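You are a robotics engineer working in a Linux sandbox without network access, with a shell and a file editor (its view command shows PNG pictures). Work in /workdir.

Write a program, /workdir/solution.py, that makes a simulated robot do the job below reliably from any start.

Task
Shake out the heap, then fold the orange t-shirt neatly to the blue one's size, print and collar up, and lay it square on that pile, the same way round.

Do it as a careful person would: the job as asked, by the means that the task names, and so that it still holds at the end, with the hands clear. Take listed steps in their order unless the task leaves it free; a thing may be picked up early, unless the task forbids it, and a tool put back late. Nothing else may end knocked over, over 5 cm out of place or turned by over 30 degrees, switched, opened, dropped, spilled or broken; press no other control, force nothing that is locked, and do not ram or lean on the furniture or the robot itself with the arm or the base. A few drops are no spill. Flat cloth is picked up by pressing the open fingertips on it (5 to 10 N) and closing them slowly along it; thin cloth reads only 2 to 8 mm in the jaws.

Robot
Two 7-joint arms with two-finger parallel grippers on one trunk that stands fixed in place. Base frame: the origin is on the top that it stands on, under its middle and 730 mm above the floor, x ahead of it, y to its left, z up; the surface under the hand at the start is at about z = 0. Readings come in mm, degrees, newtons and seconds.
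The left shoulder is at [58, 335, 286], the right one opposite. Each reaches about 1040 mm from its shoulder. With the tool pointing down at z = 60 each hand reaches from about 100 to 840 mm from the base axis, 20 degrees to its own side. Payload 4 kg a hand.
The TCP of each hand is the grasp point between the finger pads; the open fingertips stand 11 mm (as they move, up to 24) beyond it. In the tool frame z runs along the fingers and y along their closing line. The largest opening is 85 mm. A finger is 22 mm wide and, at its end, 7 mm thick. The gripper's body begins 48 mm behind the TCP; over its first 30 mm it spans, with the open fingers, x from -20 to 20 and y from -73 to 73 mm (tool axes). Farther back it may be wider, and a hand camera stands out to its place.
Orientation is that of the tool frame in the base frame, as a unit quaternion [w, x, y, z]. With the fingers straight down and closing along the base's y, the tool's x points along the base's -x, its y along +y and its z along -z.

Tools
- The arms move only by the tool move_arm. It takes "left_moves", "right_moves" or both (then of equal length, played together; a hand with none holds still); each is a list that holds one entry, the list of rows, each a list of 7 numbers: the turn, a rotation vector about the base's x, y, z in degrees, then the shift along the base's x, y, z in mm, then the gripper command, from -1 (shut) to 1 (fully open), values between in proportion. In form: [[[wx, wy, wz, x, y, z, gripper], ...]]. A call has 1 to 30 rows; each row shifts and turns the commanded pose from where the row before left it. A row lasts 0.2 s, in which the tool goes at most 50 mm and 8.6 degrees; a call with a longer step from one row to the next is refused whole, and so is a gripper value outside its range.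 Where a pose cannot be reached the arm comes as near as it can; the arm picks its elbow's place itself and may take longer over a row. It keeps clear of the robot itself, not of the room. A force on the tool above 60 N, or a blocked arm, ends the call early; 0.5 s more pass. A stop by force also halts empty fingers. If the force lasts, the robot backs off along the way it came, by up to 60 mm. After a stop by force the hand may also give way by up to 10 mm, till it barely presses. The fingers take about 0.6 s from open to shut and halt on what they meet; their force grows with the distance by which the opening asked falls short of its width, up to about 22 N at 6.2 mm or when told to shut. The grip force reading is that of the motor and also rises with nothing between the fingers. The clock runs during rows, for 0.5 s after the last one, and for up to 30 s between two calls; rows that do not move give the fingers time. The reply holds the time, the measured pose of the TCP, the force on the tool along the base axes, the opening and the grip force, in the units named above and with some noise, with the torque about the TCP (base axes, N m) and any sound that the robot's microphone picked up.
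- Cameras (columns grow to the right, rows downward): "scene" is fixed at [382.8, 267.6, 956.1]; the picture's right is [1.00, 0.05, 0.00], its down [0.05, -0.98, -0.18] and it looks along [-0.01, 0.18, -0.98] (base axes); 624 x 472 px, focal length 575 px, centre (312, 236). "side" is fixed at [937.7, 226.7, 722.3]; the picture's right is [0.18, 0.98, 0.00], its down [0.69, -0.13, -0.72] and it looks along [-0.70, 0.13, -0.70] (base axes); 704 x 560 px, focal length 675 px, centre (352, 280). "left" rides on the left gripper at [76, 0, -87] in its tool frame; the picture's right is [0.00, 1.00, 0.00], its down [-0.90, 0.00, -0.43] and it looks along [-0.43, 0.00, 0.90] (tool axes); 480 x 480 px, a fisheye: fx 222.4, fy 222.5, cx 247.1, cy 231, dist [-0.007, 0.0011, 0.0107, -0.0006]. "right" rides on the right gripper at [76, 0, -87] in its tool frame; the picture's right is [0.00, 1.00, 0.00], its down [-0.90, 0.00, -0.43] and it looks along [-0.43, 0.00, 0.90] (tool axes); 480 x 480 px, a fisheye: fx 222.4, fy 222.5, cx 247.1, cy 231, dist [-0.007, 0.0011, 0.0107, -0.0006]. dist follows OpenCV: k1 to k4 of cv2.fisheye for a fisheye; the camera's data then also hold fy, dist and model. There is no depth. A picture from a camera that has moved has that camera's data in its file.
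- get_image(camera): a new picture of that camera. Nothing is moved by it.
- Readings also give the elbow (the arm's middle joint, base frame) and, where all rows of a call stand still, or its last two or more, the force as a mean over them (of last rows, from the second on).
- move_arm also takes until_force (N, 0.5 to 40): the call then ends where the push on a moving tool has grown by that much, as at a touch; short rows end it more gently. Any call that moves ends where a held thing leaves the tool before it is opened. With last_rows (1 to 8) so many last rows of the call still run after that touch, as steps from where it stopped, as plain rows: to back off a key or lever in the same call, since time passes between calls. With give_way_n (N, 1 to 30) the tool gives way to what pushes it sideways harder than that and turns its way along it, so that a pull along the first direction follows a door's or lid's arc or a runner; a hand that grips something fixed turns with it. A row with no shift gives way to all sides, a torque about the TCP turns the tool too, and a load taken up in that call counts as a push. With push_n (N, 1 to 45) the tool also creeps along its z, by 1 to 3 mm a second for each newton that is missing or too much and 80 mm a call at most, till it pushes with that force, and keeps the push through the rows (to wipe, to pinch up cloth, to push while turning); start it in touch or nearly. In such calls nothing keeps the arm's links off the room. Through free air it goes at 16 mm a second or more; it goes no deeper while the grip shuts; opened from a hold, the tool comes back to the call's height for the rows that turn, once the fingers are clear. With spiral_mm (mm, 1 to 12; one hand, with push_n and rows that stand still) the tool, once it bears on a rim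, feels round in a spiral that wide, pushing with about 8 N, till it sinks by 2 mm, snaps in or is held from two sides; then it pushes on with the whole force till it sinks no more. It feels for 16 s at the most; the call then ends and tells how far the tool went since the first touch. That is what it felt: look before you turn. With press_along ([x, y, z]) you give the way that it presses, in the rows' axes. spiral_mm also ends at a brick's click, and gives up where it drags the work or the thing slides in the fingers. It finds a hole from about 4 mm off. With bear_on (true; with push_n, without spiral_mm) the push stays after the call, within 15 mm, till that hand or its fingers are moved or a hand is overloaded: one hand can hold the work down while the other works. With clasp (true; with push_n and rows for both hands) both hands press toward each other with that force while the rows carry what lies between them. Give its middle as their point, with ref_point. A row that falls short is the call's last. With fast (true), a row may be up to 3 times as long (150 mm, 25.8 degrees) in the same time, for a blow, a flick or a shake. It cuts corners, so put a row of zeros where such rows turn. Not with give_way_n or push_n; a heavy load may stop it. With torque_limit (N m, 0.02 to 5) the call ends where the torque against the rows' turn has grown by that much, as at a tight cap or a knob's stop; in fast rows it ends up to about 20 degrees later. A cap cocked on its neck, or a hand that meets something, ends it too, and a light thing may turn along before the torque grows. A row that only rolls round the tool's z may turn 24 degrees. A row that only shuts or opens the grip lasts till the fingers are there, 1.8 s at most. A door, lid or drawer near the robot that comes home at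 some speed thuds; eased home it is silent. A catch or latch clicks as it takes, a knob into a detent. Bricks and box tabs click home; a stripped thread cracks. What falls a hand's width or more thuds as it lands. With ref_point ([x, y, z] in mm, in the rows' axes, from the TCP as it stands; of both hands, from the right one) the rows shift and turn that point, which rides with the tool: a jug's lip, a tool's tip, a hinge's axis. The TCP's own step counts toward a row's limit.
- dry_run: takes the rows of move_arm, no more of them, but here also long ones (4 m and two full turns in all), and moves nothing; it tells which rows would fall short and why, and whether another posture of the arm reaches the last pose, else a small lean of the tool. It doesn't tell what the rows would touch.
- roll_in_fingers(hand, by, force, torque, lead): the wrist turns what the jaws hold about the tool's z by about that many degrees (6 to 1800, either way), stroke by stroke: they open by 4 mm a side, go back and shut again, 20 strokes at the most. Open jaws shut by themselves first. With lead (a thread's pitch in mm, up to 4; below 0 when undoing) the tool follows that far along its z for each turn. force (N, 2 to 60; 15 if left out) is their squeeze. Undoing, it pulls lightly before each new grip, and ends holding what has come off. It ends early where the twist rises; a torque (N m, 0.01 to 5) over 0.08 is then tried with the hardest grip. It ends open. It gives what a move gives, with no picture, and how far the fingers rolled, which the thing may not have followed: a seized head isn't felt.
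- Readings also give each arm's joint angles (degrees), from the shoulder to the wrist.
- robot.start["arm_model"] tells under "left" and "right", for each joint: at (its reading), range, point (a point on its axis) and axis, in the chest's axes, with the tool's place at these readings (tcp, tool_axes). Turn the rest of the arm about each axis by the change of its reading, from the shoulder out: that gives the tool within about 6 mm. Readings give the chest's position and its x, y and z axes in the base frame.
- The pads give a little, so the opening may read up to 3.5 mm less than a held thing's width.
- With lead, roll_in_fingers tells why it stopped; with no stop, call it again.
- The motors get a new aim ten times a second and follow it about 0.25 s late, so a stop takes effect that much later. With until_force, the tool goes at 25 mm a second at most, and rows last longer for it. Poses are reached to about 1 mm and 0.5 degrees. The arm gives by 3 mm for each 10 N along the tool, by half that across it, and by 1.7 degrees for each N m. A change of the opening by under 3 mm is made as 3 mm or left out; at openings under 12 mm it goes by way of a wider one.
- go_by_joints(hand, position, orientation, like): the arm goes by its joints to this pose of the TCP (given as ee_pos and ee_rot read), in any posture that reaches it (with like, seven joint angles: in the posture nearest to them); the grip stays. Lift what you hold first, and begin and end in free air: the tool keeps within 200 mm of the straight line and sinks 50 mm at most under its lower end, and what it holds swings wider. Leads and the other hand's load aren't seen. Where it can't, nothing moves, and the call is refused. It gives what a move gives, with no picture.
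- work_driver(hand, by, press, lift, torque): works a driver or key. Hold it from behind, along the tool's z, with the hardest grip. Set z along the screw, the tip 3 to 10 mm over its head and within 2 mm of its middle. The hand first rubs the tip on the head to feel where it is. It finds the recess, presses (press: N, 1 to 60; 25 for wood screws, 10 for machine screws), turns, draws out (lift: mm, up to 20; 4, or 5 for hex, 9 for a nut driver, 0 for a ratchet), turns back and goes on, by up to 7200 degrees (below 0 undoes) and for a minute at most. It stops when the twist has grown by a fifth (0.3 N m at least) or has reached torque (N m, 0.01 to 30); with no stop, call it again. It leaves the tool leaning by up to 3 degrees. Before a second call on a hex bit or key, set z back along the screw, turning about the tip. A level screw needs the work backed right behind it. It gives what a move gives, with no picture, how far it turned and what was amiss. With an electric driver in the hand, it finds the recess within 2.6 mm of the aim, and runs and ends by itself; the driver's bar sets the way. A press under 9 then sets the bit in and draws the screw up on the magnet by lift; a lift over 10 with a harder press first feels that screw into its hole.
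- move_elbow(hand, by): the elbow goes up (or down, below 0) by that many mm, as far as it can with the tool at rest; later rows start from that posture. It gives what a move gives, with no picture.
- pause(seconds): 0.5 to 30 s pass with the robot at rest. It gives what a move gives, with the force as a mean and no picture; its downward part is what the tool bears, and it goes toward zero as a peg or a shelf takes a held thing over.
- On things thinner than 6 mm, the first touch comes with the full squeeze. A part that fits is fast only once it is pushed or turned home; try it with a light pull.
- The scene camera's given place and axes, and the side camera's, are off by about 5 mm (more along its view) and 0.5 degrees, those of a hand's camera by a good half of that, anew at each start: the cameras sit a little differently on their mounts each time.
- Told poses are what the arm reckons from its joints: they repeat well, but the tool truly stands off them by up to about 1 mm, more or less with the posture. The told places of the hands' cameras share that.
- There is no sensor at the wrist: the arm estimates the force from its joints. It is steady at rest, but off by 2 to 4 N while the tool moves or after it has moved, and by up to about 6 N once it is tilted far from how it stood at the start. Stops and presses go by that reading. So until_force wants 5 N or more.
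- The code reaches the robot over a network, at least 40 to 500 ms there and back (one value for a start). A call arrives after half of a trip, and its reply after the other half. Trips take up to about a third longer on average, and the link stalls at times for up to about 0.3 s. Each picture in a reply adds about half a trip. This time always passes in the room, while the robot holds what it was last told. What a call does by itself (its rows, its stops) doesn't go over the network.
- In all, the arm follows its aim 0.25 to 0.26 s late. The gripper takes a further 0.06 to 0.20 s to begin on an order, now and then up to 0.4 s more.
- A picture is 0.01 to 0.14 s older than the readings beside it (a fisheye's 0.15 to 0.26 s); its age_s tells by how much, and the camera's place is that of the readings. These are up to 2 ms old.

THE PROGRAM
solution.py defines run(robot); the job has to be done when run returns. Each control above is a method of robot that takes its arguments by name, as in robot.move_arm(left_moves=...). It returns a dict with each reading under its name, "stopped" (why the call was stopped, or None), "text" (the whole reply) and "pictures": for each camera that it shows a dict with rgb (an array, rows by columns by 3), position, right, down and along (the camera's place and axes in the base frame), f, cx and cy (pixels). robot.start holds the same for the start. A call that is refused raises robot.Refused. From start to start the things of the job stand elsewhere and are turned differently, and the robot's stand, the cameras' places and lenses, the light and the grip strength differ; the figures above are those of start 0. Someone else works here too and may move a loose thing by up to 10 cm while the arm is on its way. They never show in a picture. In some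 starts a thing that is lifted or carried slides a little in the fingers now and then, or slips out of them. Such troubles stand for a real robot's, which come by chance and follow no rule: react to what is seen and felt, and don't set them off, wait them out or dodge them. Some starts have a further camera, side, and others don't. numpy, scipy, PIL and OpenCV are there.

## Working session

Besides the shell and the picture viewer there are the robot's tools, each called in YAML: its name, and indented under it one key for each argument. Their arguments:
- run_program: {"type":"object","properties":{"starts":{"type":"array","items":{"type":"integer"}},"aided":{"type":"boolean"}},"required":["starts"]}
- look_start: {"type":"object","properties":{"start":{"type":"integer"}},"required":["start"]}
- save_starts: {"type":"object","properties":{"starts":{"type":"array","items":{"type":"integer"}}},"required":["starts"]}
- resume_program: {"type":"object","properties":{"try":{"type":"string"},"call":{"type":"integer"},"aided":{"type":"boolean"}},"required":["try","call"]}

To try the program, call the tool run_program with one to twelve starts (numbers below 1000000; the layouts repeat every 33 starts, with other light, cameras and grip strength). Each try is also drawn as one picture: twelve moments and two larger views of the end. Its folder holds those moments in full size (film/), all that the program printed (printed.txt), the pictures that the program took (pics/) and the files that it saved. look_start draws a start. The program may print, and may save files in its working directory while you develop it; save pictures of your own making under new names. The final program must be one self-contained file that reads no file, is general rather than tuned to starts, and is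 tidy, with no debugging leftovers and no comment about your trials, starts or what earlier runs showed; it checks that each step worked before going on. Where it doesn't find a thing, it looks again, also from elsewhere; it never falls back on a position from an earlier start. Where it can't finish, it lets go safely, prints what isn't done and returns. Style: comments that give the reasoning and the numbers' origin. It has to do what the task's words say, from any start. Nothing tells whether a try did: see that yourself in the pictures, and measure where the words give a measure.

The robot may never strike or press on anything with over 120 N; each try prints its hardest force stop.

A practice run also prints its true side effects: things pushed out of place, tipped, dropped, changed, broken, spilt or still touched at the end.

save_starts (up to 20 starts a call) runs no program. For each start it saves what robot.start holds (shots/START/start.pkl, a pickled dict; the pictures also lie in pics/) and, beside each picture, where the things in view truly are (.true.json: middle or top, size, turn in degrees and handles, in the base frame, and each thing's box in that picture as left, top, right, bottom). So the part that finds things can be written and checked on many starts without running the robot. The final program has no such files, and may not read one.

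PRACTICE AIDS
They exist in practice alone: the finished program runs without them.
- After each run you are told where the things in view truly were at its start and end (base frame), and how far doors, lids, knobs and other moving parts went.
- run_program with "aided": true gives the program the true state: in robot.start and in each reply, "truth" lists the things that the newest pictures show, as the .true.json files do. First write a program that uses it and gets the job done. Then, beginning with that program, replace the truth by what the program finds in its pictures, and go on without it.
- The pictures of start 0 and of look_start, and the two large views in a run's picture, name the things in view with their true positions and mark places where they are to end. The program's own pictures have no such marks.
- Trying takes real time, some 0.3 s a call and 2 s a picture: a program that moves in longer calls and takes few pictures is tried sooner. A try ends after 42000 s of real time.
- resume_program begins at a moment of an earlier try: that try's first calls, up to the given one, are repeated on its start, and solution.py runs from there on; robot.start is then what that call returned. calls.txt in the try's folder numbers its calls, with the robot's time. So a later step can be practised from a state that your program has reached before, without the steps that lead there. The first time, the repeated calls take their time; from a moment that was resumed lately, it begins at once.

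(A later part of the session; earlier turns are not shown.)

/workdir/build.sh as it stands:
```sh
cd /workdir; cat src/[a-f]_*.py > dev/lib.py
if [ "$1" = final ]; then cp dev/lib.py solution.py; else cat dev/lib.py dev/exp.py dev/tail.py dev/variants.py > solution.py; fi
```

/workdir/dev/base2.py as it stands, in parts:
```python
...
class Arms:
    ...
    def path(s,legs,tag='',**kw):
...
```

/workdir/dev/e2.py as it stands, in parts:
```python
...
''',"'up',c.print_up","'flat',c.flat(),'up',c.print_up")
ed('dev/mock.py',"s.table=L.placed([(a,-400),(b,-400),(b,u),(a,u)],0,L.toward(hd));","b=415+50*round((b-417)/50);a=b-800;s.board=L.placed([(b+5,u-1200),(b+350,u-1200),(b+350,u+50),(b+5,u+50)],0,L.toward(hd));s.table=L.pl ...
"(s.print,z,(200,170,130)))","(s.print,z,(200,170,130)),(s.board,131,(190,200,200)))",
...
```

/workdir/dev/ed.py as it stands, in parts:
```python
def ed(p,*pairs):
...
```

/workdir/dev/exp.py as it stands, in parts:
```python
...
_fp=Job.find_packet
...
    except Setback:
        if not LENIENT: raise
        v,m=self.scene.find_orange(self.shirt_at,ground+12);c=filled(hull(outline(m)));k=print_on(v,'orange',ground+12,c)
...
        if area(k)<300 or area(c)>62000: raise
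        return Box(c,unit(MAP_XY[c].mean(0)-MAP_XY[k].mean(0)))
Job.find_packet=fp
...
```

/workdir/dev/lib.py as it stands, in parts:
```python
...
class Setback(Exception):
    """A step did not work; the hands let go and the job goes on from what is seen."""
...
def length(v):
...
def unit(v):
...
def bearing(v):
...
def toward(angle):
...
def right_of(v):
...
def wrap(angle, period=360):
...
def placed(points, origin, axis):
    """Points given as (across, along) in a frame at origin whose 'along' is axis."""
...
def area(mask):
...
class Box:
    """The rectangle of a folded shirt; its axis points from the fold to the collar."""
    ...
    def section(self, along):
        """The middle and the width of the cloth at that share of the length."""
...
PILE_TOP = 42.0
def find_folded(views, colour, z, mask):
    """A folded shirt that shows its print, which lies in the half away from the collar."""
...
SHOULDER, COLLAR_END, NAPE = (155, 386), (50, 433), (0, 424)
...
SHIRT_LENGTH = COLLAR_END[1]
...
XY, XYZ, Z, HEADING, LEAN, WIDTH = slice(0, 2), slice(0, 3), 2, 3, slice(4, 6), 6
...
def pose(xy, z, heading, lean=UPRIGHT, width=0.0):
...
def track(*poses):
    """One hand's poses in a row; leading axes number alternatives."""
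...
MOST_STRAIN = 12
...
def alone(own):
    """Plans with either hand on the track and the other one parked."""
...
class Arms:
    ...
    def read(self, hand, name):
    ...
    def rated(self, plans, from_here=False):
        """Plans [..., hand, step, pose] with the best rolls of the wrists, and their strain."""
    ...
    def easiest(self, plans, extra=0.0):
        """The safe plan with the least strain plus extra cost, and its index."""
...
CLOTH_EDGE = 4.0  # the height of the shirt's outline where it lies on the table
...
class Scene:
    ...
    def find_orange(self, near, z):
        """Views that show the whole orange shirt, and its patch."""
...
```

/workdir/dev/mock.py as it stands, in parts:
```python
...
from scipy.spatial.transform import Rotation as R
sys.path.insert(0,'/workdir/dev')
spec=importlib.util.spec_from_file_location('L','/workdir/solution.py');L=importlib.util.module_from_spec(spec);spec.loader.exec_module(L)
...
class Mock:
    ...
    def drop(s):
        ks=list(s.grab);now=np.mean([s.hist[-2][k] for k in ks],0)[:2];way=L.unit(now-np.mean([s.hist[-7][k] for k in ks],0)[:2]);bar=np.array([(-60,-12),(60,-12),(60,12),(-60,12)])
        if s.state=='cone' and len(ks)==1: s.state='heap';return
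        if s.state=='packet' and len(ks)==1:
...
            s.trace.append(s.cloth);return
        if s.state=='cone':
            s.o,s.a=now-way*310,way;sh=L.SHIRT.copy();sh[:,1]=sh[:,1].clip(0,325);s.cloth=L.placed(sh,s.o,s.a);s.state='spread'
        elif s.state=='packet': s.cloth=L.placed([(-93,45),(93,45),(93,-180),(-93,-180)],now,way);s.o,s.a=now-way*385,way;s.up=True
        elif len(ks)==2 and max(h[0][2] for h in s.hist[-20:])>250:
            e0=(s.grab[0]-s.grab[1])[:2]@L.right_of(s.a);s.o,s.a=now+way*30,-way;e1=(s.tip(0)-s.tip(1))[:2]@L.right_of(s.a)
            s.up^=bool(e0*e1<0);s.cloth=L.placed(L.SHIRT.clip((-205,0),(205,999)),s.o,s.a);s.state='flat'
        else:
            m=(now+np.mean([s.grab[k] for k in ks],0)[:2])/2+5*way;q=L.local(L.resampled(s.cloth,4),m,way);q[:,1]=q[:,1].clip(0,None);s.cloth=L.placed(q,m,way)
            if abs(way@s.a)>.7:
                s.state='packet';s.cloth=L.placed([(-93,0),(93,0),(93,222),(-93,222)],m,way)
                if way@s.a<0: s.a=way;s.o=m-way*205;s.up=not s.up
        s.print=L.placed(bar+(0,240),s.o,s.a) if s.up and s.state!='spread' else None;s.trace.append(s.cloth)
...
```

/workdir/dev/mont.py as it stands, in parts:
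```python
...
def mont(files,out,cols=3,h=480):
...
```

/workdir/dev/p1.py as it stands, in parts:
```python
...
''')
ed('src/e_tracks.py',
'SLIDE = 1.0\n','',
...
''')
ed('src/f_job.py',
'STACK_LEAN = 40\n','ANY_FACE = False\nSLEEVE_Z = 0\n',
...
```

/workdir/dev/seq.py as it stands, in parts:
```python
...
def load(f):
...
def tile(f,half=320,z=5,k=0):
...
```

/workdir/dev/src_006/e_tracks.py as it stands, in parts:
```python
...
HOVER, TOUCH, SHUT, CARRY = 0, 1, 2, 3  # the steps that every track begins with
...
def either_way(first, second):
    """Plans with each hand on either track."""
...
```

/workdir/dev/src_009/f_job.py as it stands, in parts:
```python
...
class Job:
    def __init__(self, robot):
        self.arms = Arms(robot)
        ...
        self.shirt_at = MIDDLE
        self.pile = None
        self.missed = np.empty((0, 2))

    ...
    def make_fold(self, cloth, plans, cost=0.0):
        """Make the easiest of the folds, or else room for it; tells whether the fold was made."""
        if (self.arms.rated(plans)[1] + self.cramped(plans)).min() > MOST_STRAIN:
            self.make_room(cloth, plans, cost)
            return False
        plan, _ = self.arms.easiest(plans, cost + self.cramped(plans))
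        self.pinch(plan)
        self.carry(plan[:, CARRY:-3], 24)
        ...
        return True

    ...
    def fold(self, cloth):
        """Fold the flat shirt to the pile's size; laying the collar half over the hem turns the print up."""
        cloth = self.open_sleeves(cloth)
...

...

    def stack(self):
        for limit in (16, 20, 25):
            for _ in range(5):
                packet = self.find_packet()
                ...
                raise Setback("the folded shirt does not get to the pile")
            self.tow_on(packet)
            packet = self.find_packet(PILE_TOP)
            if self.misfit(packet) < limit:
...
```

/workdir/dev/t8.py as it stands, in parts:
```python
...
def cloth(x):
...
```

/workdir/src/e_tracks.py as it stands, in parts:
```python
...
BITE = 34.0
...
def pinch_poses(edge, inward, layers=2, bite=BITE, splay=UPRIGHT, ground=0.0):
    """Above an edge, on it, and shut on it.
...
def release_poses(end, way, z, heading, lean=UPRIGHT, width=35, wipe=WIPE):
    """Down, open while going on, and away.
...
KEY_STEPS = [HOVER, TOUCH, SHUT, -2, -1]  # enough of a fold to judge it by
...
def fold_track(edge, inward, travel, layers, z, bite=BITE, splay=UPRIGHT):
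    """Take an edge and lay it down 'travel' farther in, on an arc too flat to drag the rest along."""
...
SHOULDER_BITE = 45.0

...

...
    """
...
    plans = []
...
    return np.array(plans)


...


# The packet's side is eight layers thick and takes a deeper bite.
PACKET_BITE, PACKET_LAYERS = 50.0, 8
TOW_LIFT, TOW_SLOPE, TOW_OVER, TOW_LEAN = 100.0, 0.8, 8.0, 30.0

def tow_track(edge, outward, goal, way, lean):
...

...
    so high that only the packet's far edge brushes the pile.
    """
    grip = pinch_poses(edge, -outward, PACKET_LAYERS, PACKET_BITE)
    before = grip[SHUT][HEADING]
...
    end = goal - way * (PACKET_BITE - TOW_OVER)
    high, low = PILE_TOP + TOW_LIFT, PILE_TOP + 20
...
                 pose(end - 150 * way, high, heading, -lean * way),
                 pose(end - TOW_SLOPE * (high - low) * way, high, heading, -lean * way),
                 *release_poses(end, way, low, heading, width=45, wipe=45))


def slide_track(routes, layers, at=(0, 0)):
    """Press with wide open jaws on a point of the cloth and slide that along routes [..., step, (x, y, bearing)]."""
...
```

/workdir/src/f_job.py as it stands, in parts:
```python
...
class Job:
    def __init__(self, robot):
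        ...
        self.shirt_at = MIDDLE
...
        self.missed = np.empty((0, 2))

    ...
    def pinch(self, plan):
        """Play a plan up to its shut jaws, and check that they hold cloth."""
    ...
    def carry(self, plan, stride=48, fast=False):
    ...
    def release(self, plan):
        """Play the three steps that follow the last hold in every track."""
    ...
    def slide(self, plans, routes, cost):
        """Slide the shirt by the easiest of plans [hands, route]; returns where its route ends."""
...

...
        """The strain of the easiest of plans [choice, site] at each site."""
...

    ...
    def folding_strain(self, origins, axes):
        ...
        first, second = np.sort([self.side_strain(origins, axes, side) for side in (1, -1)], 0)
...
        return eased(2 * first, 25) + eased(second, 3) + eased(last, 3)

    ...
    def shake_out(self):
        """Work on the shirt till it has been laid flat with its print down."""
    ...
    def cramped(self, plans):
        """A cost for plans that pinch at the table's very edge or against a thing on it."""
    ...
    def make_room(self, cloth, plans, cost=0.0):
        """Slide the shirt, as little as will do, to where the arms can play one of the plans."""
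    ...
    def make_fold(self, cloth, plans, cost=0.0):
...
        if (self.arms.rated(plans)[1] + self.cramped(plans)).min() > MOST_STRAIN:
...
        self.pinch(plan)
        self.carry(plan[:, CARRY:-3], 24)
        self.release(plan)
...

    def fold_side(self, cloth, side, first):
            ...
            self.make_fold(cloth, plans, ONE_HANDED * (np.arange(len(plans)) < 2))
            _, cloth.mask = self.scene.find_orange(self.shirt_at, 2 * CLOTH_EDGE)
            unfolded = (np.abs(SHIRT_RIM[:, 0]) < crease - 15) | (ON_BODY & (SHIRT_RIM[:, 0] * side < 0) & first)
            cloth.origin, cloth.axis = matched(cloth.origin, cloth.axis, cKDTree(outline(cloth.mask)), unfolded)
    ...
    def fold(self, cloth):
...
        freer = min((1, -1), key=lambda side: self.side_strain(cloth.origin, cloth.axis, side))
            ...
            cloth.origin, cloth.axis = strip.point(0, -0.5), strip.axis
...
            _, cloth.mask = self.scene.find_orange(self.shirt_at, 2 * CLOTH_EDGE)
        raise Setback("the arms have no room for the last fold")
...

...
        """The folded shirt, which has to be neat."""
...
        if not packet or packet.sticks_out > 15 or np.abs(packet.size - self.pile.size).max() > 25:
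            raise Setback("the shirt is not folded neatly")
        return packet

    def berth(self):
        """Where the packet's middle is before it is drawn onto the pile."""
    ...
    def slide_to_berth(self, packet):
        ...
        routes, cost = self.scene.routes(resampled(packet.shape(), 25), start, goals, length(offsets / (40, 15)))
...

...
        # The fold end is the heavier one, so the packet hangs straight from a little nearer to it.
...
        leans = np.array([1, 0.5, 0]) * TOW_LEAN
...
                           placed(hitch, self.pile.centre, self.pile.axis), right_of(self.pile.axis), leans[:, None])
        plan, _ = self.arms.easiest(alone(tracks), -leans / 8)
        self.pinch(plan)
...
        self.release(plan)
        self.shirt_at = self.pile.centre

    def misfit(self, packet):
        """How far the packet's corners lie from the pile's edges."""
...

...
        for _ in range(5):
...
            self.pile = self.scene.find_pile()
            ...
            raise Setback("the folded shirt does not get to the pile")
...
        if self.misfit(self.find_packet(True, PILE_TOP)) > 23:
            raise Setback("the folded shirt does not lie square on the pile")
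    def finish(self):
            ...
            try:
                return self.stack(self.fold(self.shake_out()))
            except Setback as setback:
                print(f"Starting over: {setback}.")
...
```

```bash
cd /workdir && cat dev/ed.py && cat > /tmp/e.py <<'EOF'
import sys;sys.path.insert(0,'/workdir/dev')
from ed import ed
ed('src/e_tracks.py',
('def cross_fold_plans','# The packet\'s side is eight'),
'''def cross_fold_plans(ends, half_widths, packet_length):
    """Both hands fold the strip's collar end over its hem end, or else the hem end over the collar end.

    They take it where the sides lie on it, and lean apart.
    """
    strip = np.mean(length(ends[1] - ends[0]))
    # The collar's tips end the strip, 8 mm beyond the shoulders; the thick fold takes up 14 mm.
    folds = (8, SHOULDER_BITE, 2 * (packet_length + 3)), (0, BITE, 2 * (strip - packet_length - 11))
    plans = []
    for end, other, half_width, (inset, bite, travel) in zip(ends, ends[::-1], half_widths, folds):
        inward = unit(other - end)
        for both_lean in (0, -14, 14):
            plans += list(either_way(*(fold_track(placed((side * (half_width - 20), inset), end, inward), inward, travel, 4, 36,
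                                                  bite, right_of(inward) * (both_lean - side * 14)) for side in (1, -1))))
    return np.array(plans)


# Which of those plans leave the print underneath, so that the packet has to be turned over.
HEM_OVER = np.repeat((False, True), 6)
HEM_OVER_COST = 4.0


''',
('def tow_track','def slide_track'),
'''def tow_track(edge, outward, goal, way, lean):
    """Take a packet by a side and draw it along 'way' onto the pile, till that side lies at goal.

    Taken by the side away from the pile, it turns over like a page. The side is carried
    so high that only the packet's far edge brushes the pile.
    """
    grip = pinch_poses(edge, -outward, PACKET_LAYERS, PACKET_BITE)
    before = grip[SHUT][HEADING]
    heading = before + wrap(bearing(way) - bearing(outward), 180)
    end = goal - way * (PACKET_BITE - TOW_OVER)
    high, low = PILE_TOP + TOW_LIFT, PILE_TOP + 20
    rise = [(15, high, lean)] if outward @ way > 0 else [(-45, 105, 0), (-140, max(high, 148), 0)]
    return track(*grip, *(pose(grip[SHUT][XY] + out * outward, z, before, -tilt * outward) for out, z, tilt in rise),
                 pose(end - 150 * way, high, heading, -lean * way),
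                 pose(end - TOW_SLOPE * (high - low) * way, high, heading, -lean * way),
                 *release_poses(end, way, low, heading, width=45, wipe=45))


''')
ed('src/f_job.py',
'''    def least_strain(self, plans):
        """The strain of the easiest of plans [choice, site] at each site."""
        return (self.arms.rated(plans[..., KEY_STEPS, :])[1] + self.cramped(plans)).min(0)''',
'''    def least_strain(self, plans, extra=0.0):
        """The strain of the easiest of plans [choice, site] at each site."""
        return (self.arms.rated(plans[..., KEY_STEPS, :])[1] + self.cramped(plans) + extra).min(0)''',
'''        last = self.least_strain(cross_fold_plans(origins + axes * NAPE[1], -axes, *self.pile.size * (0.48, 2)))
''',
'''        width, packet_length = self.pile.size
        last = self.least_strain(cross_fold_plans((origins + axes * SHIRT_LENGTH, origins), (0.48 * width, 0.46 * width), packet_length),
                                 np.maximum(HEM_OVER_COST * (2 * HEM_OVER[:, None] - 1), 0))
''',
'''        """Make the easiest of the folds, or else room for it; tells whether the fold was made."""
        if (self.arms.rated(plans)[1] + self.cramped(plans)).min() > MOST_STRAIN:
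            self.make_room(cloth, plans, cost)
            return False
        plan, _ = self.arms.easiest(plans, cost + self.cramped(plans))
''',
'''        """Make the easiest of the folds and return its index, or else make room for it."""
        if (self.arms.rated(plans)[1] + self.cramped(plans)).min() > MOST_STRAIN:
            return self.make_room(cloth, plans, cost)
        plan, (index,) = self.arms.easiest(plans, cost + self.cramped(plans))
''',
'''        self.release(plan)
        return True
''','''        self.release(plan)
        return index
''',
'''        """Fold the flat shirt to the pile's size; laying the collar half over the hem turns the print up."""''',
'''        """Fold the flat shirt to the pile's size; tells whether that has brought the print up."""''',
('            (hem, _), (shoulders, width) = strip','            _, cloth.mask = self.scene.find_orange(self.shirt_at, 2 * CLOTH_EDGE)\n        raise Setback("the arms have no room for the last'),
'''            (shoulders, upper), (hem, lower) = strip.section(0.38), strip.section(-0.38)
            rest = unit(shoulders - hem) * 0.12 * strip.size[1]
            plans = cross_fold_plans((shoulders + rest, hem - rest), np.clip((upper / 2, lower / 2), 80, 100), self.pile.size[1])
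            index = self.make_fold(cloth, plans, np.maximum(HEM_OVER_COST * (2 * HEM_OVER - 1), 0))
            if index is not None:
                self.collar_way = strip.axis if HEM_OVER[index] else -strip.axis
                self.shirt_at = strip.centre + self.collar_way * strip.size[1] / 4
                return not HEM_OVER[index]
''',
('    def find_packet','    def berth'),
'''    def find_packet(self, print_up, ground=0.0):
        """The folded shirt, which has to be neat."""
        z = ground + 3 * CLOTH_EDGE
        views, mask = self.scene.find_orange(self.shirt_at, z)
        packet = find_folded(views, "orange", z, mask) if print_up else Box(mask, self.collar_way)
        if not packet or packet.sticks_out > 15 or np.abs(packet.size - self.pile.size).max() > 25:
            raise Setback("the shirt is not folded neatly")
        return packet

''',
'''        self.slide(alone(slide_track(routes, PACKET_LAYERS - 1)), routes, cost)
''','''        self.collar_way = toward(self.slide(alone(slide_track(routes, PACKET_LAYERS - 1)), routes, cost)[2])
''',
('    def tow_on','    def misfit'),
'''    def tow_on(self, packet, print_up):
        # The fold end is the heavier one, so the packet hangs straight from a little nearer to it.
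        hitch, side = packet.size * (0.5, -0.035), 1 if print_up else -1
        leans = np.array([1, 0.5, 0]) * TOW_LEAN
        tracks = tow_track(placed(hitch * (side, 1), packet.centre, packet.axis), side * right_of(packet.axis),
                           placed(hitch, self.pile.centre, self.pile.axis), right_of(self.pile.axis), leans[:, None])
        plan, _ = self.arms.easiest(alone(tracks), -leans / 8)
        self.pinch(plan)
        self.carry(plan[:, CARRY:-5], 20)
        self.carry(plan[:, -5:-4], 20)
        self.carry(plan[:, -4:-3], 16)
        self.release(plan)
        self.shirt_at = self.pile.centre

''',
'    def stack(self):\n        for _ in range(5):\n            packet = self.find_packet()','    def stack(self, print_up):\n        for _ in range(5):\n            packet = self.find_packet(print_up)',
'        self.tow_on(packet)\n        if self.misfit(self.find_packet(PILE_TOP))','        self.tow_on(packet, print_up)\n        if self.misfit(self.find_packet(True, PILE_TOP))',
'''                self.fold(self.shake_out())
                return self.stack()''','''                return self.stack(self.fold(self.shake_out()))''',
'''        self.pile = None
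        self.missed''','''        self.pile = self.collar_way = None
        self.missed''')
ed('dev/exp.py','def fp(self,ground=0.):\n    try: return _fp(self,ground)','def fp(self,up,ground=0.):\n    try: return _fp(self,up,ground)',
'''        if area(k)<300 or area(c)>62000: raise
''','''        if not up and area(c)<62000: return Box(c,self.collar_way)
        if ground: return Box(c,self.pile.axis)
        if area(k)<300 or area(c)>62000: raise
''')
ed('dev/mock.py',"        if s.state=='packet' and len(ks)==1: s.trace.append(s.cloth);return",
"""        if s.state=='packet' and len(ks)==1:
            if not s.up:
                mv=lambda q:q-2*((q-now)@way)[...,None]*way;s.cloth=mv(s.cloth);s.o=mv(s.o);s.up=True;s.print=L.placed(bar+(0,240),s.o,s.a)
            s.trace.append(s.cloth);return""")
EOF
python3 /tmp/e.py && sh build.sh && time sh dev/mk.sh "[0,1,2,3,4,12,33,34,35,36,37,45]"
```

```text
def ed(p,*pairs):
    p='/workdir/'+p;s=open(p).read()
    for a,b in zip(pairs[::2],pairs[1::2]):
        if isinstance(a,tuple):
            i=s.index(a[0]);j=s.index(a[1],i) if a[1] else len(s);s=s[:i]+b+s[j:]
        else:
            assert a in s,a;s=s.replace(a,b)
    open(p,'w').write(s)
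1 0 (45, 465, 760) t174 cpu27 lay_b:5/15 OK
1 1 (45, 365, 858) t190 cpu36 lay_b:5/32 fold_:9/14 make_:2/9 OK
1 2 (45, 465, 862) t175 cpu27 lay_b:4/12 fold_:2/7 OK
1 3 (45, 515, 864) t172 cpu27 lay_b:0/7 OK
1 4 (45, 365, 803) t188 cpu32 lay_b:1/45 fold_:4/9 make_:1/2 fold:8/8* OK
1 12 (45, 365, 762) t186 cpu33 lay_b:3/43 fold_:3/8 make_:1/2 fold:7/7* slide:1/7 OK
1 33 (45, 465, 760) t211 cpu46 lay_b:5/15 lay_b:2/16 make_:1/4 fold:3/7 OK
1 34 (45, 365, 858) t199 cpu40 lay_b:5/32 lay_b:4/10 fold:4/8 slide:1/12 OK
1 35 (45, 465, 862) t199 cpu44 lay_b:4/12 lay_b:2/10 fold:4/8 slide:0/7 OK
1 36 (45, 515, 864) t196 cpu44 lay_b:0/7 fold:4/8 OK
1 37 (45, 365, 803) t199 cpu42 lay_b:1/45 lay_b:2/18 fold:4/8 OK
1 45 (45, 365, 762) t221 cpu54 lay_b:3/43 lay_b:2/17 make_:1/3 make_:1/11 fold:5/9 OK
real	3m56.058s
user	7m22.849s
sys	0m6.203s
```

```bash
cd /workdir && cat > dev/variants.py <<'EOF'
LENIENT=True;CAP=10000;SNAP=True
def _v(l,s,n,h): return dict(TOW_LIFT=l,TOW_SLOPE=s,TOW_LEAN=n,HEM_OVER_COST=h)
VARIANTS={132:_v(100,.8,30,4),133:_v(100,.8,0,-8),134:_v(125,.7,25,-8),135:_v(75,1,35,8),136:_v(100,.8,30,2),138:_v(100,.8,0,8),
140:_v(125,.7,25,8),144:_v(125,.7,25,2),146:_v(100,.8,30,-8),151:_v(100,.8,30,8),152:_v(75,1,35,8),158:_v(100,.8,30,2)}
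EOF
sh build.sh && cp -r src dev/src_010 && python3 -c "import solution"
```

```text
(no output)
```

run_program:
  starts: [132,133,134,135,136,138,140,144,146,151,152,158]
  aided: true

```text
start 132: the program ran to its end; ended at 331 s after 133 calls; force stops 0; side effects: none; picture: runs/010_start132/film.png
truly, at the start (base frame, mm): orange t-shirt middle [509.0, 285.0, 32.0], its own corners (two of the hem, then the upper outer ends) [[557.0, 323.0, 1.0], [512.0, 294.0, 2.0], [423.0, 350.0, 1.0], [593.0, 256.0, 1.0]], the middle of its top edge [426.0, 245.0, 4.0], 20% lying open; folded blue t-shirt middle [277.0, 468.0, 31.0], turned 133.0 degrees; folded green t-shirt middle [271.0, 477.0, 10.0], turned 130.0 degrees; linen napkin middle [615.0, -307.0, 131.0], its own corners [[619.0, -75.0, 132.0], [401.0, -287.0, 134.0], [606.0, -516.0, 131.0], [825.0, -304.0, 131.0]], 100% lying open
truly, at the end (base frame, mm): orange t-shirt middle [288.0, 474.0, 56.0], its own corners (two of the hem, then the upper outer ends) [[269.0, 411.0, 53.0], [227.0, 473.0, 46.0], [206.0, 531.0, 43.0], [257.0, 444.0, 46.0]], the middle of its top edge [198.0, 396.0, 43.0], 29% lying open; folded blue t-shirt middle [277.0, 468.0, 31.0], turned 133.0 degrees; folded green t-shirt middle [271.0, 477.0, 10.0], turned 130.0 degrees
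truly, parts that move: iron heat dial turns from 0 (shut) to 270 (open) degrees: 0 at the start, 0 to 0 on the way, 0 at the end

start 133: the program ran to its end; ended at 348 s after 143 calls; force stops 0; side effects: none; picture: runs/010_start133/film.png
truly, at the start (base frame, mm): orange t-shirt middle [483.0, 505.0, 32.0], its own corners (two of the hem, then the upper outer ends) [[516.0, 557.0, 1.0], [483.0, 514.0, 2.0], [381.0, 539.0, 1.0], [572.0, 504.0, 1.0]], the middle of its top edge [418.0, 440.0, 4.0], 20% lying open; folded blue t-shirt middle [283.0, 642.0, 31.0], turned 136.0 degrees; linen napkin middle [615.0, -165.0, 131.0], its own corners [[619.0, 66.0, 132.0], [401.0, -146.0, 134.0], [606.0, -375.0, 131.0], [825.0, -163.0, 131.0]], 100% lying open; folded green t-shirt middle [277.0, 648.0, 10.0], turned 133.0 degrees
truly, at the end (base frame, mm): orange t-shirt middle [303.0, 646.0, 54.0], its own corners (two of the hem, then the upper outer ends) [[306.0, 521.0, 15.0], [225.0, 625.0, 51.0], [247.0, 665.0, 52.0], [353.0, 573.0, 48.0]], the middle of its top edge [232.0, 553.0, 43.0], 32% lying open; folded blue t-shirt middle [281.0, 644.0, 31.0], turned 138.0 degrees; folded green t-shirt middle [277.0, 648.0, 10.0], turned 133.0 degrees
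truly, parts that move: iron heat dial turns from 0 (shut) to 270 (open) degrees: 0 at the start, 0 to 0 on the way, 0 at the end

start 134: the program ran to its end; ended at 295 s after 125 calls; force stops 0; side effects: none; picture: runs/010_start134/film.png
truly, at the start (base frame, mm): orange t-shirt middle [578.0, 386.0, 32.0], its own corners (two of the hem, then the upper outer ends) [[605.0, 441.0, 1.0], [577.0, 395.0, 2.0], [472.0, 408.0, 1.0], [666.0, 395.0, 1.0]], the middle of its top edge [520.0, 314.0, 4.0], 20% lying open; folded blue t-shirt middle [297.0, 524.0, 31.0], turned 154.0 degrees; folded green t-shirt middle [292.0, 526.0, 10.0], turned 151.0 degrees; linen napkin middle [686.0, -236.0, 131.0], its own corners [[690.0, -5.0, 132.0], [472.0, -216.0, 134.0], [677.0, -446.0, 131.0], [896.0, -234.0, 131.0]], 100% lying open
truly, at the end (base frame, mm): orange t-shirt middle [314.0, 528.0, 53.0], its own corners (two of the hem, then the upper outer ends) [[351.0, 403.0, 32.0], [242.0, 466.0, 51.0], [336.0, 500.0, 47.0], [326.0, 517.0, 51.0]], the middle of its top edge [269.0, 422.0, 43.0], 31% lying open; folded blue t-shirt middle [297.0, 524.0, 31.0], turned 154.0 degrees; folded green t-shirt middle [292.0, 526.0, 10.0], turned 151.0 degrees

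start 135: the program ran to its end; ended at 303 s after 126 calls; force stops 0; side effects: none; picture: runs/010_start135/film.png
truly, at the start (base frame, mm): orange t-shirt middle [590.0, 329.0, 32.0], its own corners (two of the hem, then the upper outer ends) [[629.0, 378.0, 1.0], [591.0, 338.0, 2.0], [492.0, 374.0, 1.0], [678.0, 320.0, 1.0]], the middle of its top edge [519.0, 272.0, 4.0], 20% lying open; folded blue t-shirt middle [356.0, 478.0, 31.0], turned 109.0 degrees; folded green t-shirt middle [359.0, 484.0, 10.0], turned 106.0 degrees
truly, at the end (base frame, mm): orange t-shirt middle [372.0, 470.0, 55.0], its own corners (two of the hem, then the upper outer ends) [[313.0, 367.0, 51.0], [290.0, 479.0, 46.0], [322.0, 520.0, 50.0], [385.0, 389.0, 54.0]], the middle of its top edge [266.0, 426.0, 43.0], 30% lying open; folded blue t-shirt middle [355.0, 481.0, 31.0], turned 110.0 degrees; folded green t-shirt middle [359.0, 484.0, 10.0], turned 106.0 degrees

start 136: the program ran to its end; ended at 335 s after 135 calls; force stops 0; side effects: none; picture: runs/010_start136/film.png
truly, at the start (base frame, mm): orange t-shirt middle [459.0, 465.0, 32.0], its own corners (two of the hem, then the upper outer ends) [[513.0, 496.0, 1.0], [463.0, 473.0, 2.0], [385.0, 543.0, 1.0], [537.0, 424.0, 1.0]], the middle of its top edge [371.0, 438.0, 4.0], 20% lying open; folded blue t-shirt middle [258.0, 571.0, 31.0], turned 142.0 degrees; folded green t-shirt middle [254.0, 573.0, 10.0], turned 140.0 degrees; linen napkin middle [579.0, -201.0, 131.0], its own corners [[584.0, 31.0, 132.0], [366.0, -181.0, 134.0], [571.0, -410.0, 131.0], [790.0, -198.0, 131.0]], 100% lying open
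truly, at the end (base frame, mm): orange t-shirt middle [278.0, 581.0, 53.0], its own corners (two of the hem, then the upper outer ends) [[295.0, 478.0, 44.0], [199.0, 544.0, 47.0], [295.0, 548.0, 46.0], [271.0, 555.0, 53.0]], the middle of its top edge [204.0, 480.0, 43.0], 32% lying open; folded blue t-shirt middle [251.0, 576.0, 31.0], turned 147.0 degrees; folded green t-shirt middle [253.0, 573.0, 10.0], turned 140.0 degrees
truly, parts that move: iron heat dial turns from 0 (shut) to 270 (open) degrees: 0 at the start, 0 to 0 on the way, 0 at the end

start 138: the program ran to its end; ended at 254 s after 112 calls; force stops 0; side effects: none; picture: runs/010_start138/film.png
truly, at the start (base frame, mm): orange t-shirt middle [435.0, -525.0, 32.0], its own corners (two of the hem, then the upper outer ends) [[474.0, -574.0, 1.0], [444.0, -528.0, 2.0], [501.0, -440.0, 1.0], [406.0, -609.0, 1.0]], the middle of its top edge [396.0, -443.0, 4.0], 19% lying open; folded blue t-shirt middle [628.0, -257.0, 31.0], turned 38.0 degrees; folded green t-shirt middle [640.0, -248.0, 10.0], turned 36.0 degrees
truly, at the end (base frame, mm): orange t-shirt middle [629.0, -265.0, 55.0], its own corners (two of the hem, then the upper outer ends) [[548.0, -219.0, 52.0], [617.0, -170.0, 54.0], [689.0, -238.0, 54.0], [582.0, -297.0, 51.0]], the middle of its top edge [573.0, -168.0, 43.0], 27% lying open; folded blue t-shirt middle [628.0, -257.0, 31.0], turned 38.0 degrees; folded green t-shirt middle [640.0, -248.0, 10.0], turned 36.0 degrees

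start 140: the program ran to its end; ended at 362 s after 128 calls; force stops 0; side effects: none; picture: runs/010_start140/film.png
truly, at the start (base frame, mm): orange t-shirt middle [545.0, -439.0, 32.0], its own corners (two of the hem, then the upper outer ends) [[597.0, -472.0, 1.0], [554.0, -439.0, 2.0], [580.0, -337.0, 1.0], [543.0, -527.0, 1.0]], the middle of its top edge [481.0, -373.0, 4.0], 20% lying open; folded blue t-shirt middle [637.0, -265.0, 31.0], turned 42.0 degrees; folded green t-shirt middle [647.0, -258.0, 10.0], turned 39.0 degrees
truly, at the end (base frame, mm): orange t-shirt middle [638.0, -279.0, 53.0], its own corners (two of the hem, then the upper outer ends) [[512.0, -306.0, 5.0], [609.0, -208.0, 58.0], [654.0, -224.0, 53.0], [586.0, -257.0, 47.0]], the middle of its top edge [594.0, -209.0, 44.0], 29% lying open; folded blue t-shirt middle [638.0, -265.0, 31.0], turned 42.0 degrees; folded green t-shirt middle [647.0, -258.0, 10.0], turned 39.0 degrees

start 144: the program ran to its end; ended at 369 s after 129 calls; force stops 0; side effects: wt tee is still touched; picture: runs/010_start144/film.png
truly, at the start (base frame, mm): orange t-shirt middle [334.0, 354.0, 32.0], its own corners (two of the hem, then the upper outer ends) [[390.0, 381.0, 1.0], [339.0, 362.0, 2.0], [265.0, 437.0, 1.0], [409.0, 307.0, 1.0]], the middle of its top edge [245.0, 333.0, 4.0], 20% lying open; linen napkin middle [544.0, -236.0, 131.0], its own corners [[548.0, -5.0, 132.0], [331.0, -216.0, 134.0], [535.0, -446.0, 131.0], [754.0, -234.0, 131.0]], 100% lying open; folded blue t-shirt middle [215.0, 560.0, 31.0], turned 131.0 degrees; folded green t-shirt middle [207.0, 570.0, 10.0], turned 128.0 degrees
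truly, at the end (base frame, mm): orange t-shirt middle [298.0, 489.0, 99.0], its own corners (two of the hem, then the upper outer ends) [[215.0, 423.0, 15.0], [231.0, 470.0, 137.0], [245.0, 478.0, 133.0], [303.0, 454.0, 40.0]], the middle of its top edge [211.0, 421.0, 85.0], 12% lying open; folded blue t-shirt middle [215.0, 560.0, 31.0], turned 131.0 degrees; folded green t-shirt middle [207.0, 570.0, 10.0], turned 128.0 degrees; linen napkin middle [544.0, -236.0, 131.0], its own corners [[548.0, -5.0, 132.0], [331.0, -216.0, 134.0], [535.0, -446.0, 131.0], [754.0, -234.0, 131.0]], 100% lying open
truly, parts that move: iron heat dial turns from 0 (shut) to 270 (open) degrees: 0 at the start, 0 to 0 on the way, 0 at the end

start 146: the program ran to its end; ended at 414 s after 135 calls; force stops 0; side effects: wt tee is still touched; picture: runs/010_start146/film.png
truly, at the start (base frame, mm): orange t-shirt middle [509.0, -83.0, 32.0], its own corners (two of the hem, then the upper outer ends) [[571.0, -77.0, 1.0], [516.0, -78.0, 2.0], [473.0, 18.0, 1.0], [563.0, -153.0, 1.0]], the middle of its top edge [418.0, -72.0, 4.0], 20% lying open; folded blue t-shirt middle [498.0, 231.0, 31.0], turned 81.0 degrees; iron heat dial middle [615.0, -600.0, 209.0], turned to 0.0 degrees (shut 0.0, open 270.0); folded green t-shirt middle [501.0, 245.0, 10.0], turned 79.0 degrees; iron middle [630.0, -600.0, 206.0], turned -180.0 degrees
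truly, at the end (base frame, mm): orange t-shirt middle [350.0, -75.0, 8.0], its own corners (two of the hem, then the upper outer ends) [[587.0, -51.0, 37.0], [527.0, -250.0, 16.0], [192.0, -249.0, 1.0], [326.0, 1.0, 23.0]], the middle of its top edge [160.0, -3.0, 2.0], 73% lying open; folded blue t-shirt middle [498.0, 231.0, 31.0], turned 81.0 degrees; folded green t-shirt middle [501.0, 245.0, 10.0], turned 79.0 degrees
truly, parts that move: iron heat dial turns from 0 (shut) to 270 (open) degrees: 0 at the start, 0 to 0 on the way, 0 at the end

start 151: the program ran to its end; ended at 335 s after 138 calls; force stops 0; side effects: none; picture: runs/010_start151/film.png
truly, at the start (base frame, mm): orange t-shirt middle [524.0, -539.0, 32.0], its own corners (two of the hem, then the upper outer ends) [[559.0, -590.0, 1.0], [532.0, -543.0, 2.0], [594.0, -458.0, 1.0], [489.0, -621.0, 1.0]], the middle of its top edge [488.0, -455.0, 4.0], 20% lying open; folded blue t-shirt middle [673.0, -215.0, 31.0], turned 42.0 degrees; folded green t-shirt middle [682.0, -209.0, 10.0], turned 39.0 degrees
truly, at the end (base frame, mm): orange t-shirt middle [681.0, -228.0, 53.0], its own corners (two of the hem, then the upper outer ends) [[548.0, -238.0, 17.0], [641.0, -160.0, 45.0], [666.0, -160.0, 62.0], [571.0, -254.0, 29.0]], the middle of its top edge [603.0, -146.0, 43.0], 30% lying open; folded blue t-shirt middle [678.0, -211.0, 31.0], turned 44.0 degrees; folded green t-shirt middle [683.0, -208.0, 10.0], turned 39.0 degrees
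truly, parts that move: iron heat dial turns from 0 (shut) to 270 (open) degrees: 0 at the start, 0 to 0 on the way, 0 at the end

start 152: the program ran to its end; ended at 377 s after 144 calls; force stops 0; side effects: none; picture: runs/010_start152/film.png
truly, at the start (base frame, mm): orange t-shirt middle [435.0, -88.0, 32.0], its own corners (two of the hem, then the upper outer ends) [[496.0, -77.0, 1.0], [442.0, -82.0, 2.0], [391.0, 10.0, 1.0], [495.0, -154.0, 1.0]], the middle of its top edge [343.0, -85.0, 4.0], 20% lying open; folded blue t-shirt middle [379.0, 193.0, 31.0], turned 83.0 degrees; iron heat dial middle [515.0, -600.0, 209.0], turned to 0.0 degrees (shut 0.0, open 270.0); folded green t-shirt middle [382.0, 208.0, 10.0], turned 80.0 degrees; iron middle [530.0, -600.0, 206.0], turned -180.0 degrees
truly, at the end (base frame, mm): orange t-shirt middle [386.0, 190.0, 53.0], its own corners (two of the hem, then the upper outer ends) [[306.0, 157.0, 51.0], [318.0, 249.0, 52.0], [401.0, 293.0, 43.0], [351.0, 177.0, 46.0]], the middle of its top edge [266.0, 218.0, 44.0], 29% lying open; folded blue t-shirt middle [381.0, 208.0, 31.0], turned 80.0 degrees; folded green t-shirt middle [382.0, 208.0, 10.0], turned 80.0 degrees
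truly, parts that move: iron heat dial turns from 0 (shut) to 270 (open) degrees: 0 at the start, 0 to 0 on the way, 0 at the end

start 158: the program ran to its end; ended at 326 s after 124 calls; force stops 0; side effects: none; picture: runs/010_start158/film.png
truly, at the start (base frame, mm): orange t-shirt middle [580.0, 369.0, 32.0], its own corners (two of the hem, then the upper outer ends) [[615.0, 420.0, 1.0], [580.0, 379.0, 2.0], [479.0, 408.0, 1.0], [668.0, 366.0, 1.0]], the middle of its top edge [512.0, 307.0, 4.0], 20% lying open; folded blue t-shirt middle [279.0, 525.0, 31.0], turned 118.0 degrees; folded green t-shirt middle [277.0, 533.0, 10.0], turned 115.0 degrees; linen napkin middle [650.0, -272.0, 131.0], its own corners [[655.0, -40.0, 132.0], [437.0, -252.0, 134.0], [641.0, -481.0, 131.0], [860.0, -269.0, 131.0]], 100% lying open
truly, at the end (base frame, mm): orange t-shirt middle [299.0, 518.0, 55.0], its own corners (two of the hem, then the upper outer ends) [[251.0, 435.0, 47.0], [213.0, 509.0, 45.0], [289.0, 491.0, 54.0], [274.0, 475.0, 66.0]], the middle of its top edge [200.0, 468.0, 43.0], 29% lying open; folded blue t-shirt middle [277.0, 528.0, 31.0], turned 119.0 degrees; folded green t-shirt middle [277.0, 533.0, 10.0], turned 115.0 degrees
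```

```bash
cd /workdir; for s in 132 133 134 135 136 138 140 144 146 151 152 158; do echo "== $s"; grep -E "^(variant|box|RESULT|SETBACK|HALT|Trace|plan (make_room|slide_to|fold |tow))" runs/010_start$s/log.txt | cut -c1-130; done; cat dev/res.py dev/sn.py dev/pick.py dev/lg.sh; ls runs/010_start132 runs/010_start132/film | head -50
```

```text
== 132
variant {'TOW_LIFT': 100, 'TOW_SLOPE': 0.8, 'TOW_LEAN': 30, 'HEM_OVER_COST': 4}
box 78 [394,125] -44 [187,432] out 5 full 0.96
plan make_room [0,61] 2/7
box 86 [414,184] -18 [187,431] out 6 full 0.96
plan fold [0] 3/3
box 98 [267,230] 162 [187,233] out 2 full 0.95
plan slide_to_berth [1,0] 0/16
box 108 [445,283] -135 [186,233] out 5 full 0.96
plan tow_on [0,0] 1/-3
box 130 [271,464] -141 [214,220] out 14 full 0.90
SETBACK the shirt is not folded neatly
box 133 [272,464] -142 [216,224] out 12 full 0.90
RESULT misfit 22 off [0,6] turn -5 [216,224] out 12 full 0.90
== 133
variant {'TOW_LIFT': 100, 'TOW_SLOPE': 0.8, 'TOW_LEAN': 0, 'HEM_OVER_COST': -8}
box 78 [281,245] -91 [168,431] out 7 full 0.99
plan make_room [0,132] 3/25
box 84 [338,256] -152 [172,422] out 5 full 0.98
plan make_room [3,61] 0/9
box 92 [346,274] -162 [172,416] out 8 full 0.98
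plan make_room [3,18] 0/5
box 98 [348,277] -164 [172,415] out 11 full 0.99
plan fold [6] 7/7
box 109 [257,253] -164 [172,231] out 4 full 0.96
plan slide_to_berth [0,1] 1/7
box 119 [459,461] -134 [171,235] out 3 full 0.96
plan tow_on [0,0] 1/1
box 140 [295,641] -126 [223,228] out 9 full 0.90
SETBACK the shirt is not folded neatly
box 143 [294,640] -126 [226,232] out 7 full 0.90
RESULT misfit 22 off [-9,-8] turn 7 [226,232] out 7 full 0.90
== 134
variant {'TOW_LIFT': 125, 'TOW_SLOPE': 0.7, 'TOW_LEAN': 25, 'HEM_OVER_COST': -8}
box 83 [367,131] 57 [185,431] out 6 full 0.96
plan fold [7] 6/6
box 93 [423,217] 54 [184,227] out 5 full 0.96
plan slide_to_berth [0,0] 0/6
box 104 [523,425] -108 [184,226] out 3 full 0.96
plan tow_on [0,0] 0/-3
box 125 [309,521] -108 [212,220] out 5 full 0.94
RESULT misfit 22 off [-15,0] turn 7 [212,220] out 5 full 0.94
== 135
variant {'TOW_LIFT': 75, 'TOW_SLOPE': 1, 'TOW_LEAN': 35, 'HEM_OVER_COST': 8}
box 81 [375,94] -158 [165,422] out 8 full 0.98
plan fold [10] 9/17
box 92 [286,59] -158 [162,233] out 5 full 0.97
SETBACK the shirt is not folded neatly
box 96 [285,58] -157 [168,244] out 4 full 0.96
plan slide_to_berth [1,0] 0/3
box 105 [440,241] -161 [166,234] out 6 full 0.97
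plan tow_on [0,0] 1/-3
box 126 [364,474] -158 [200,223] out 6 full 0.93
RESULT misfit 19 off [-8,-3] turn 2 [200,223] out 6 full 0.93
== 136
variant {'TOW_LIFT': 100, 'TOW_SLOPE': 0.8, 'TOW_LEAN': 30, 'HEM_OVER_COST': 2}
plan make_room [1,44] 2/4
box 87 [348,215] 66 [187,433] out 5 full 0.97
plan make_room [1,48] 1/13
box 94 [334,168] 48 [188,432] out 3 full 0.96
plan fold [9] 8/10
box 104 [399,241] 46 [189,236] out 4 full 0.95
plan slide_to_berth [0,0] 0/7
box 114 [465,423] -121 [189,234] out 2 full 0.95
plan tow_on [0,0] 1/-3
box 135 [272,571] -117 [212,230] out 14 full 0.95
RESULT misfit 22 off [-12,-5] turn 10 [212,230] out 14 full 0.95
== 138
variant {'TOW_LIFT': 100, 'TOW_SLOPE': 0.8, 'TOW_LEAN': 0, 'HEM_OVER_COST': 8}
box 68 [325,-211] 97 [169,428] out 6 full 0.99
plan fold [5] 11/11
box 79 [337,-347] -85 [183,216] out 6 full 0.96
plan slide_to_berth [1,0] 1/6
box 91 [428,-400] 135 [184,217] out 3 full 0.94
plan tow_on [1,0] 0/0
box 112 [623,-253] 130 [187,215] out 5 full 0.95
RESULT misfit 12 off [-6,3] turn 1 [187,215] out 5 full 0.95
== 140
variant {'TOW_LIFT': 125, 'TOW_SLOPE': 0.7, 'TOW_LEAN': 25, 'HEM_OVER_COST': 8}
box 86 [375,-33] 50 [172,431] out 7 full 0.98
plan fold [4] 5/5
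box 97 [284,-146] -130 [178,222] out 4 full 0.95
plan slide_to_berth [1,0] 1/6
box 106 [450,-428] 135 [177,224] out 2 full 0.95
plan tow_on [1,0] 0/-3
box 128 [638,-275] 136 [201,205] out 3 full 0.93
RESULT misfit 22 off [-8,-8] turn 3 [201,205] out 3 full 0.93
== 144
variant {'TOW_LIFT': 125, 'TOW_SLOPE': 0.7, 'TOW_LEAN': 25, 'HEM_OVER_COST': 2}
box 101 [316,196] 57 [179,411] out 11 full 0.96
plan fold [9] 8/10
box 112 [366,277] 56 [179,224] out 6 full 0.96
plan slide_to_berth [0,0] 0/6
box 121 [387,385] -147 [179,224] out 6 full 0.95
plan tow_on [0,0] 0/-3
HALT
== 146
variant {'TOW_LIFT': 100, 'TOW_SLOPE': 0.8, 'TOW_LEAN': 30, 'HEM_OVER_COST': -8}
plan make_room [1,14] 1/2
HALT
== 151
variant {'TOW_LIFT': 100, 'TOW_SLOPE': 0.8, 'TOW_LEAN': 30, 'HEM_OVER_COST': 8}
box 95 [380,-16] -51 [179,432] out 7 full 0.96
plan fold [7] 9/17
box 106 [443,-92] -50 [182,225] out 3 full 0.96
plan slide_to_berth [1,0] 0/13
box 115 [487,-383] 128 [181,226] out 4 full 0.96
plan tow_on [1,0] 1/-3
box 138 [672,-223] 143 [212,219] out 11 full 0.92
RESULT misfit 22 off [-7,-4] turn 11 [212,219] out 11 full 0.92
== 152
variant {'TOW_LIFT': 75, 'TOW_SLOPE': 1, 'TOW_LEAN': 35, 'HEM_OVER_COST': 8}
box 101 [373,-65] -12 [187,428] out 5 full 0.98
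plan fold [2] 11/11
box 112 [238,-34] 171 [194,221] out 8 full 0.95
plan slide_to_berth [0,0] 0/1
box 122 [346,-54] 175 [198,224] out 7 full 0.92
plan tow_on [1,0] 1/-3
box 144 [371,197] 172 [201,218] out 8 full 0.94
RESULT misfit 16 off [2,8] turn -2 [201,218] out 8 full 0.94
== 158
variant {'TOW_LIFT': 100, 'TOW_SLOPE': 0.8, 'TOW_LEAN': 30, 'HEM_OVER_COST': 2}
box 82 [377,92] 50 [174,432] out 5 full 0.97
plan fold [7] 8/10
box 92 [442,169] 50 [182,226] out 2 full 0.96
plan slide_to_berth [1,0] 0/6
box 102 [399,300] -158 [180,222] out 4 full 0.96
plan tow_on [0,0] 1/-3
box 124 [287,513] -149 [205,213] out 3 full 0.95
RESULT misfit 22 off [-13,-3] turn 3 [205,213] out 3 full 0.95
# res.py run cols h start... : top views of packets
import sys,glob
from seq import *
run,cols,h=sys.argv[1],*map(int,sys.argv[2:4]);ims=[]
for s in sys.argv[4:]:
    row=[];last=None
    for f in sorted(glob.glob(f'../runs/{run}_start{s}/look_*.pkl')):
        n=int(f[-7:-4])
        if f'box {n} ' not in open(f'../runs/{run}_start{s}/log.txt').read():continue
        T=pickle.load(open(f,'rb'))['T']
        if T and T['lies_open']>.45: continue
        row.append(tile(f,190,T['centre'][2]+5 if T else 40)[0])
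    ims+=row+[i*0 for i in row[:1]]*(-len(row)%cols)
mont(ims,'m.png',cols,h)
# sn.py run cols h half last start...  : last side/scene snapshots, cropped round the shirt
import os,sys,glob,re,cv2,numpy as np
from geo import *
from mont import mont
run,cols,h,half,last=sys.argv[1],*map(int,sys.argv[2:6]);ims=[]
for s in sys.argv[6:]:
    fs=sorted(glob.glob(f'../runs/{run}_start{s}/pics/*_{os.environ.get("C","side")}.png'))[-last:]
    for f in fs:
        im=cv2.imread(f);x=cv2.GaussianBlur(im,(0,0),1.5).astype(float)+3;r=np.log(x[...,2]/x[...,1]);w=np.log(x[...,2]/x[...,0])
        m=cv2.morphologyEx(((r>.5)&(w>1.)).astype(np.uint8),cv2.MORPH_OPEN,np.ones((7,7)));n,l,st,c=cv2.connectedComponentsWithStats(m)
        c=c[1+st[1:,4].argmax()].astype(int) if n>1 else (300,200)
        im=np.clip(im*min(2.5,max(1,210/np.percentile(im,97))),0,255).astype(np.uint8)
        im=np.pad(im,((half,half),(half,half),(0,0)))[c[1]:c[1]+2*half,c[0]:c[0]+2*half].copy();cv2.putText(im,s+':'+f.split('/')[-1][:3],(3,14),0,.45,(0,255,255));ims.append(im)
mont(ims,'m.png',cols,h)
# pick.py run cols h half start:from:to ... : hand camera looks laid flat
import sys,glob,re
from seq import *
run,cols,h,half=sys.argv[1],*map(int,sys.argv[2:5]);ims=[]
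for a in sys.argv[5:]:
    s,lo,hi=map(int,a.split(':'))
    row=[tile(f,half,10)[0] for f in sorted(glob.glob(f'../runs/{run}_start{s}/look_*.pkl')) if lo<=int(f[-7:-4])<=hi]
    ims+=row+[i*0 for i in row[:1]]*(-len(row)%cols if len(row)>2 else 0)
mont(ims,'m.png',cols,h)
# lg.sh run start from to
awk -v a=$3 -v b=$4 '/^[0-9]+ /{n=$1} n>=a&&n<=b' /workdir/runs/$1_start$2/log.txt | grep -v "${5:-#}\|stops so far\|^plan look\|^pile" | sed 's/ real [0-9]*//; s/ cpu.*//; s/the force on the tool//' | cut -c1-170
runs/010_start132:
calls.txt
film
film.png
log.txt
look_002.pkl
look_005.pkl
look_008.pkl
look_017.pkl
look_028.pkl
look_041.pkl
look_053.pkl
look_061.pkl
look_069.pkl
look_078.pkl
look_086.pkl
look_098.pkl
look_102.pkl
look_108.pkl
look_111.pkl
look_130.pkl
look_133.pkl
pics
printed.txt
solution.py

runs/010_start132/film:
00_0s.png
01_19s.png
02_44s.png
03_70s.png
04_88s.png
05_121s.png
06_150s.png
07_178s.png
08_224s.png
09_281s.png
10_313s.png
11_331s.png
```

```bash
cd /workdir/dev && cat seq.py && cat > fin.py <<'EOF'
# fin.py run cols h n start... : the last n packet looks
import sys,glob
from seq import *
run,cols,h,k=sys.argv[1],*map(int,sys.argv[2:5]);ims=[]
for s in sys.argv[5:]:
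    row=[];log=open(f'../runs/{run}_start{s}/log.txt').read();last=-9
    for f in sorted(glob.glob(f'../runs/{run}_start{s}/look_*.pkl')):
        n=int(f[-7:-4])
        if f'box {n} ' not in log or n-last<=4:continue
        row.append(f);last=n
    for f in row[-k:]:
        T=pickle.load(open(f,'rb'))['T'];ims.append(tile(f,170,T['centre'][2]+5 if T else 40)[0])
mont(ims,'m.png',cols,h)
EOF
OMP_NUM_THREADS=1 python3 fin.py 010 6 300 2 132 138 140 152 133 134 135 136 151 158
```

```text
import sys,pickle,glob,numpy as np,lib as L
from show import *
def load(f):
    d=pickle.load(open(f,'rb'));V=[]
    for p,c in d['views']:
        v=L.View(p);v.layers['clear']=c-.5;V.append(v)
    d['V']=V;d['table']=np.unpackbits(d['table'])[:L.MAP_XY[...,0].size].reshape(L.MAP_XY.shape[:2])>0;return d
def tile(f,half=320,z=5,k=0):
    d=load(f);T=d['T'];im=canvas(L,d['V'][k],z)
    if T:
        for p,c in zip(T['own_corners']+[T['neck']],[(255,0,0),(255,255,0),(0,255,0),(0,255,255),(255,255,255)]):dots(L,im,p[:2],c,3 if half>250 else 1)
        c=T['centre'][:2]
    else:
        m=L.agreed(d['V'],'orange',5,d['table']);c=L.MAP_XY[m].mean(0) if m.any() else L.MIDDLE
    return crop(L,im,c,half,f.split('start')[1].replace('/look_',':')[:-4]+' t%d'%d['t']+(' %.2f'%T['lies_open'] if T else '')),T
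if __name__=='__main__':
    run,cols,h=sys.argv[1],int(sys.argv[2]),int(sys.argv[3]);ims=[]
    for s in sys.argv[4:]:
        row=[];last=None
        for f in sorted(glob.glob(f'../runs/{run}_start{s}/look_*.pkl'))[2:]:
            im,T=tile(f);q=np.array(T['own_corners']) if T else np.random.rand(1)*1e5
            if last is not None and np.abs(q-last).max()>12:row.append(im)
            last=q
        ims+=row+[im*0]*(-len(row)%cols)
    mont(ims,'m.png',cols,h)
```

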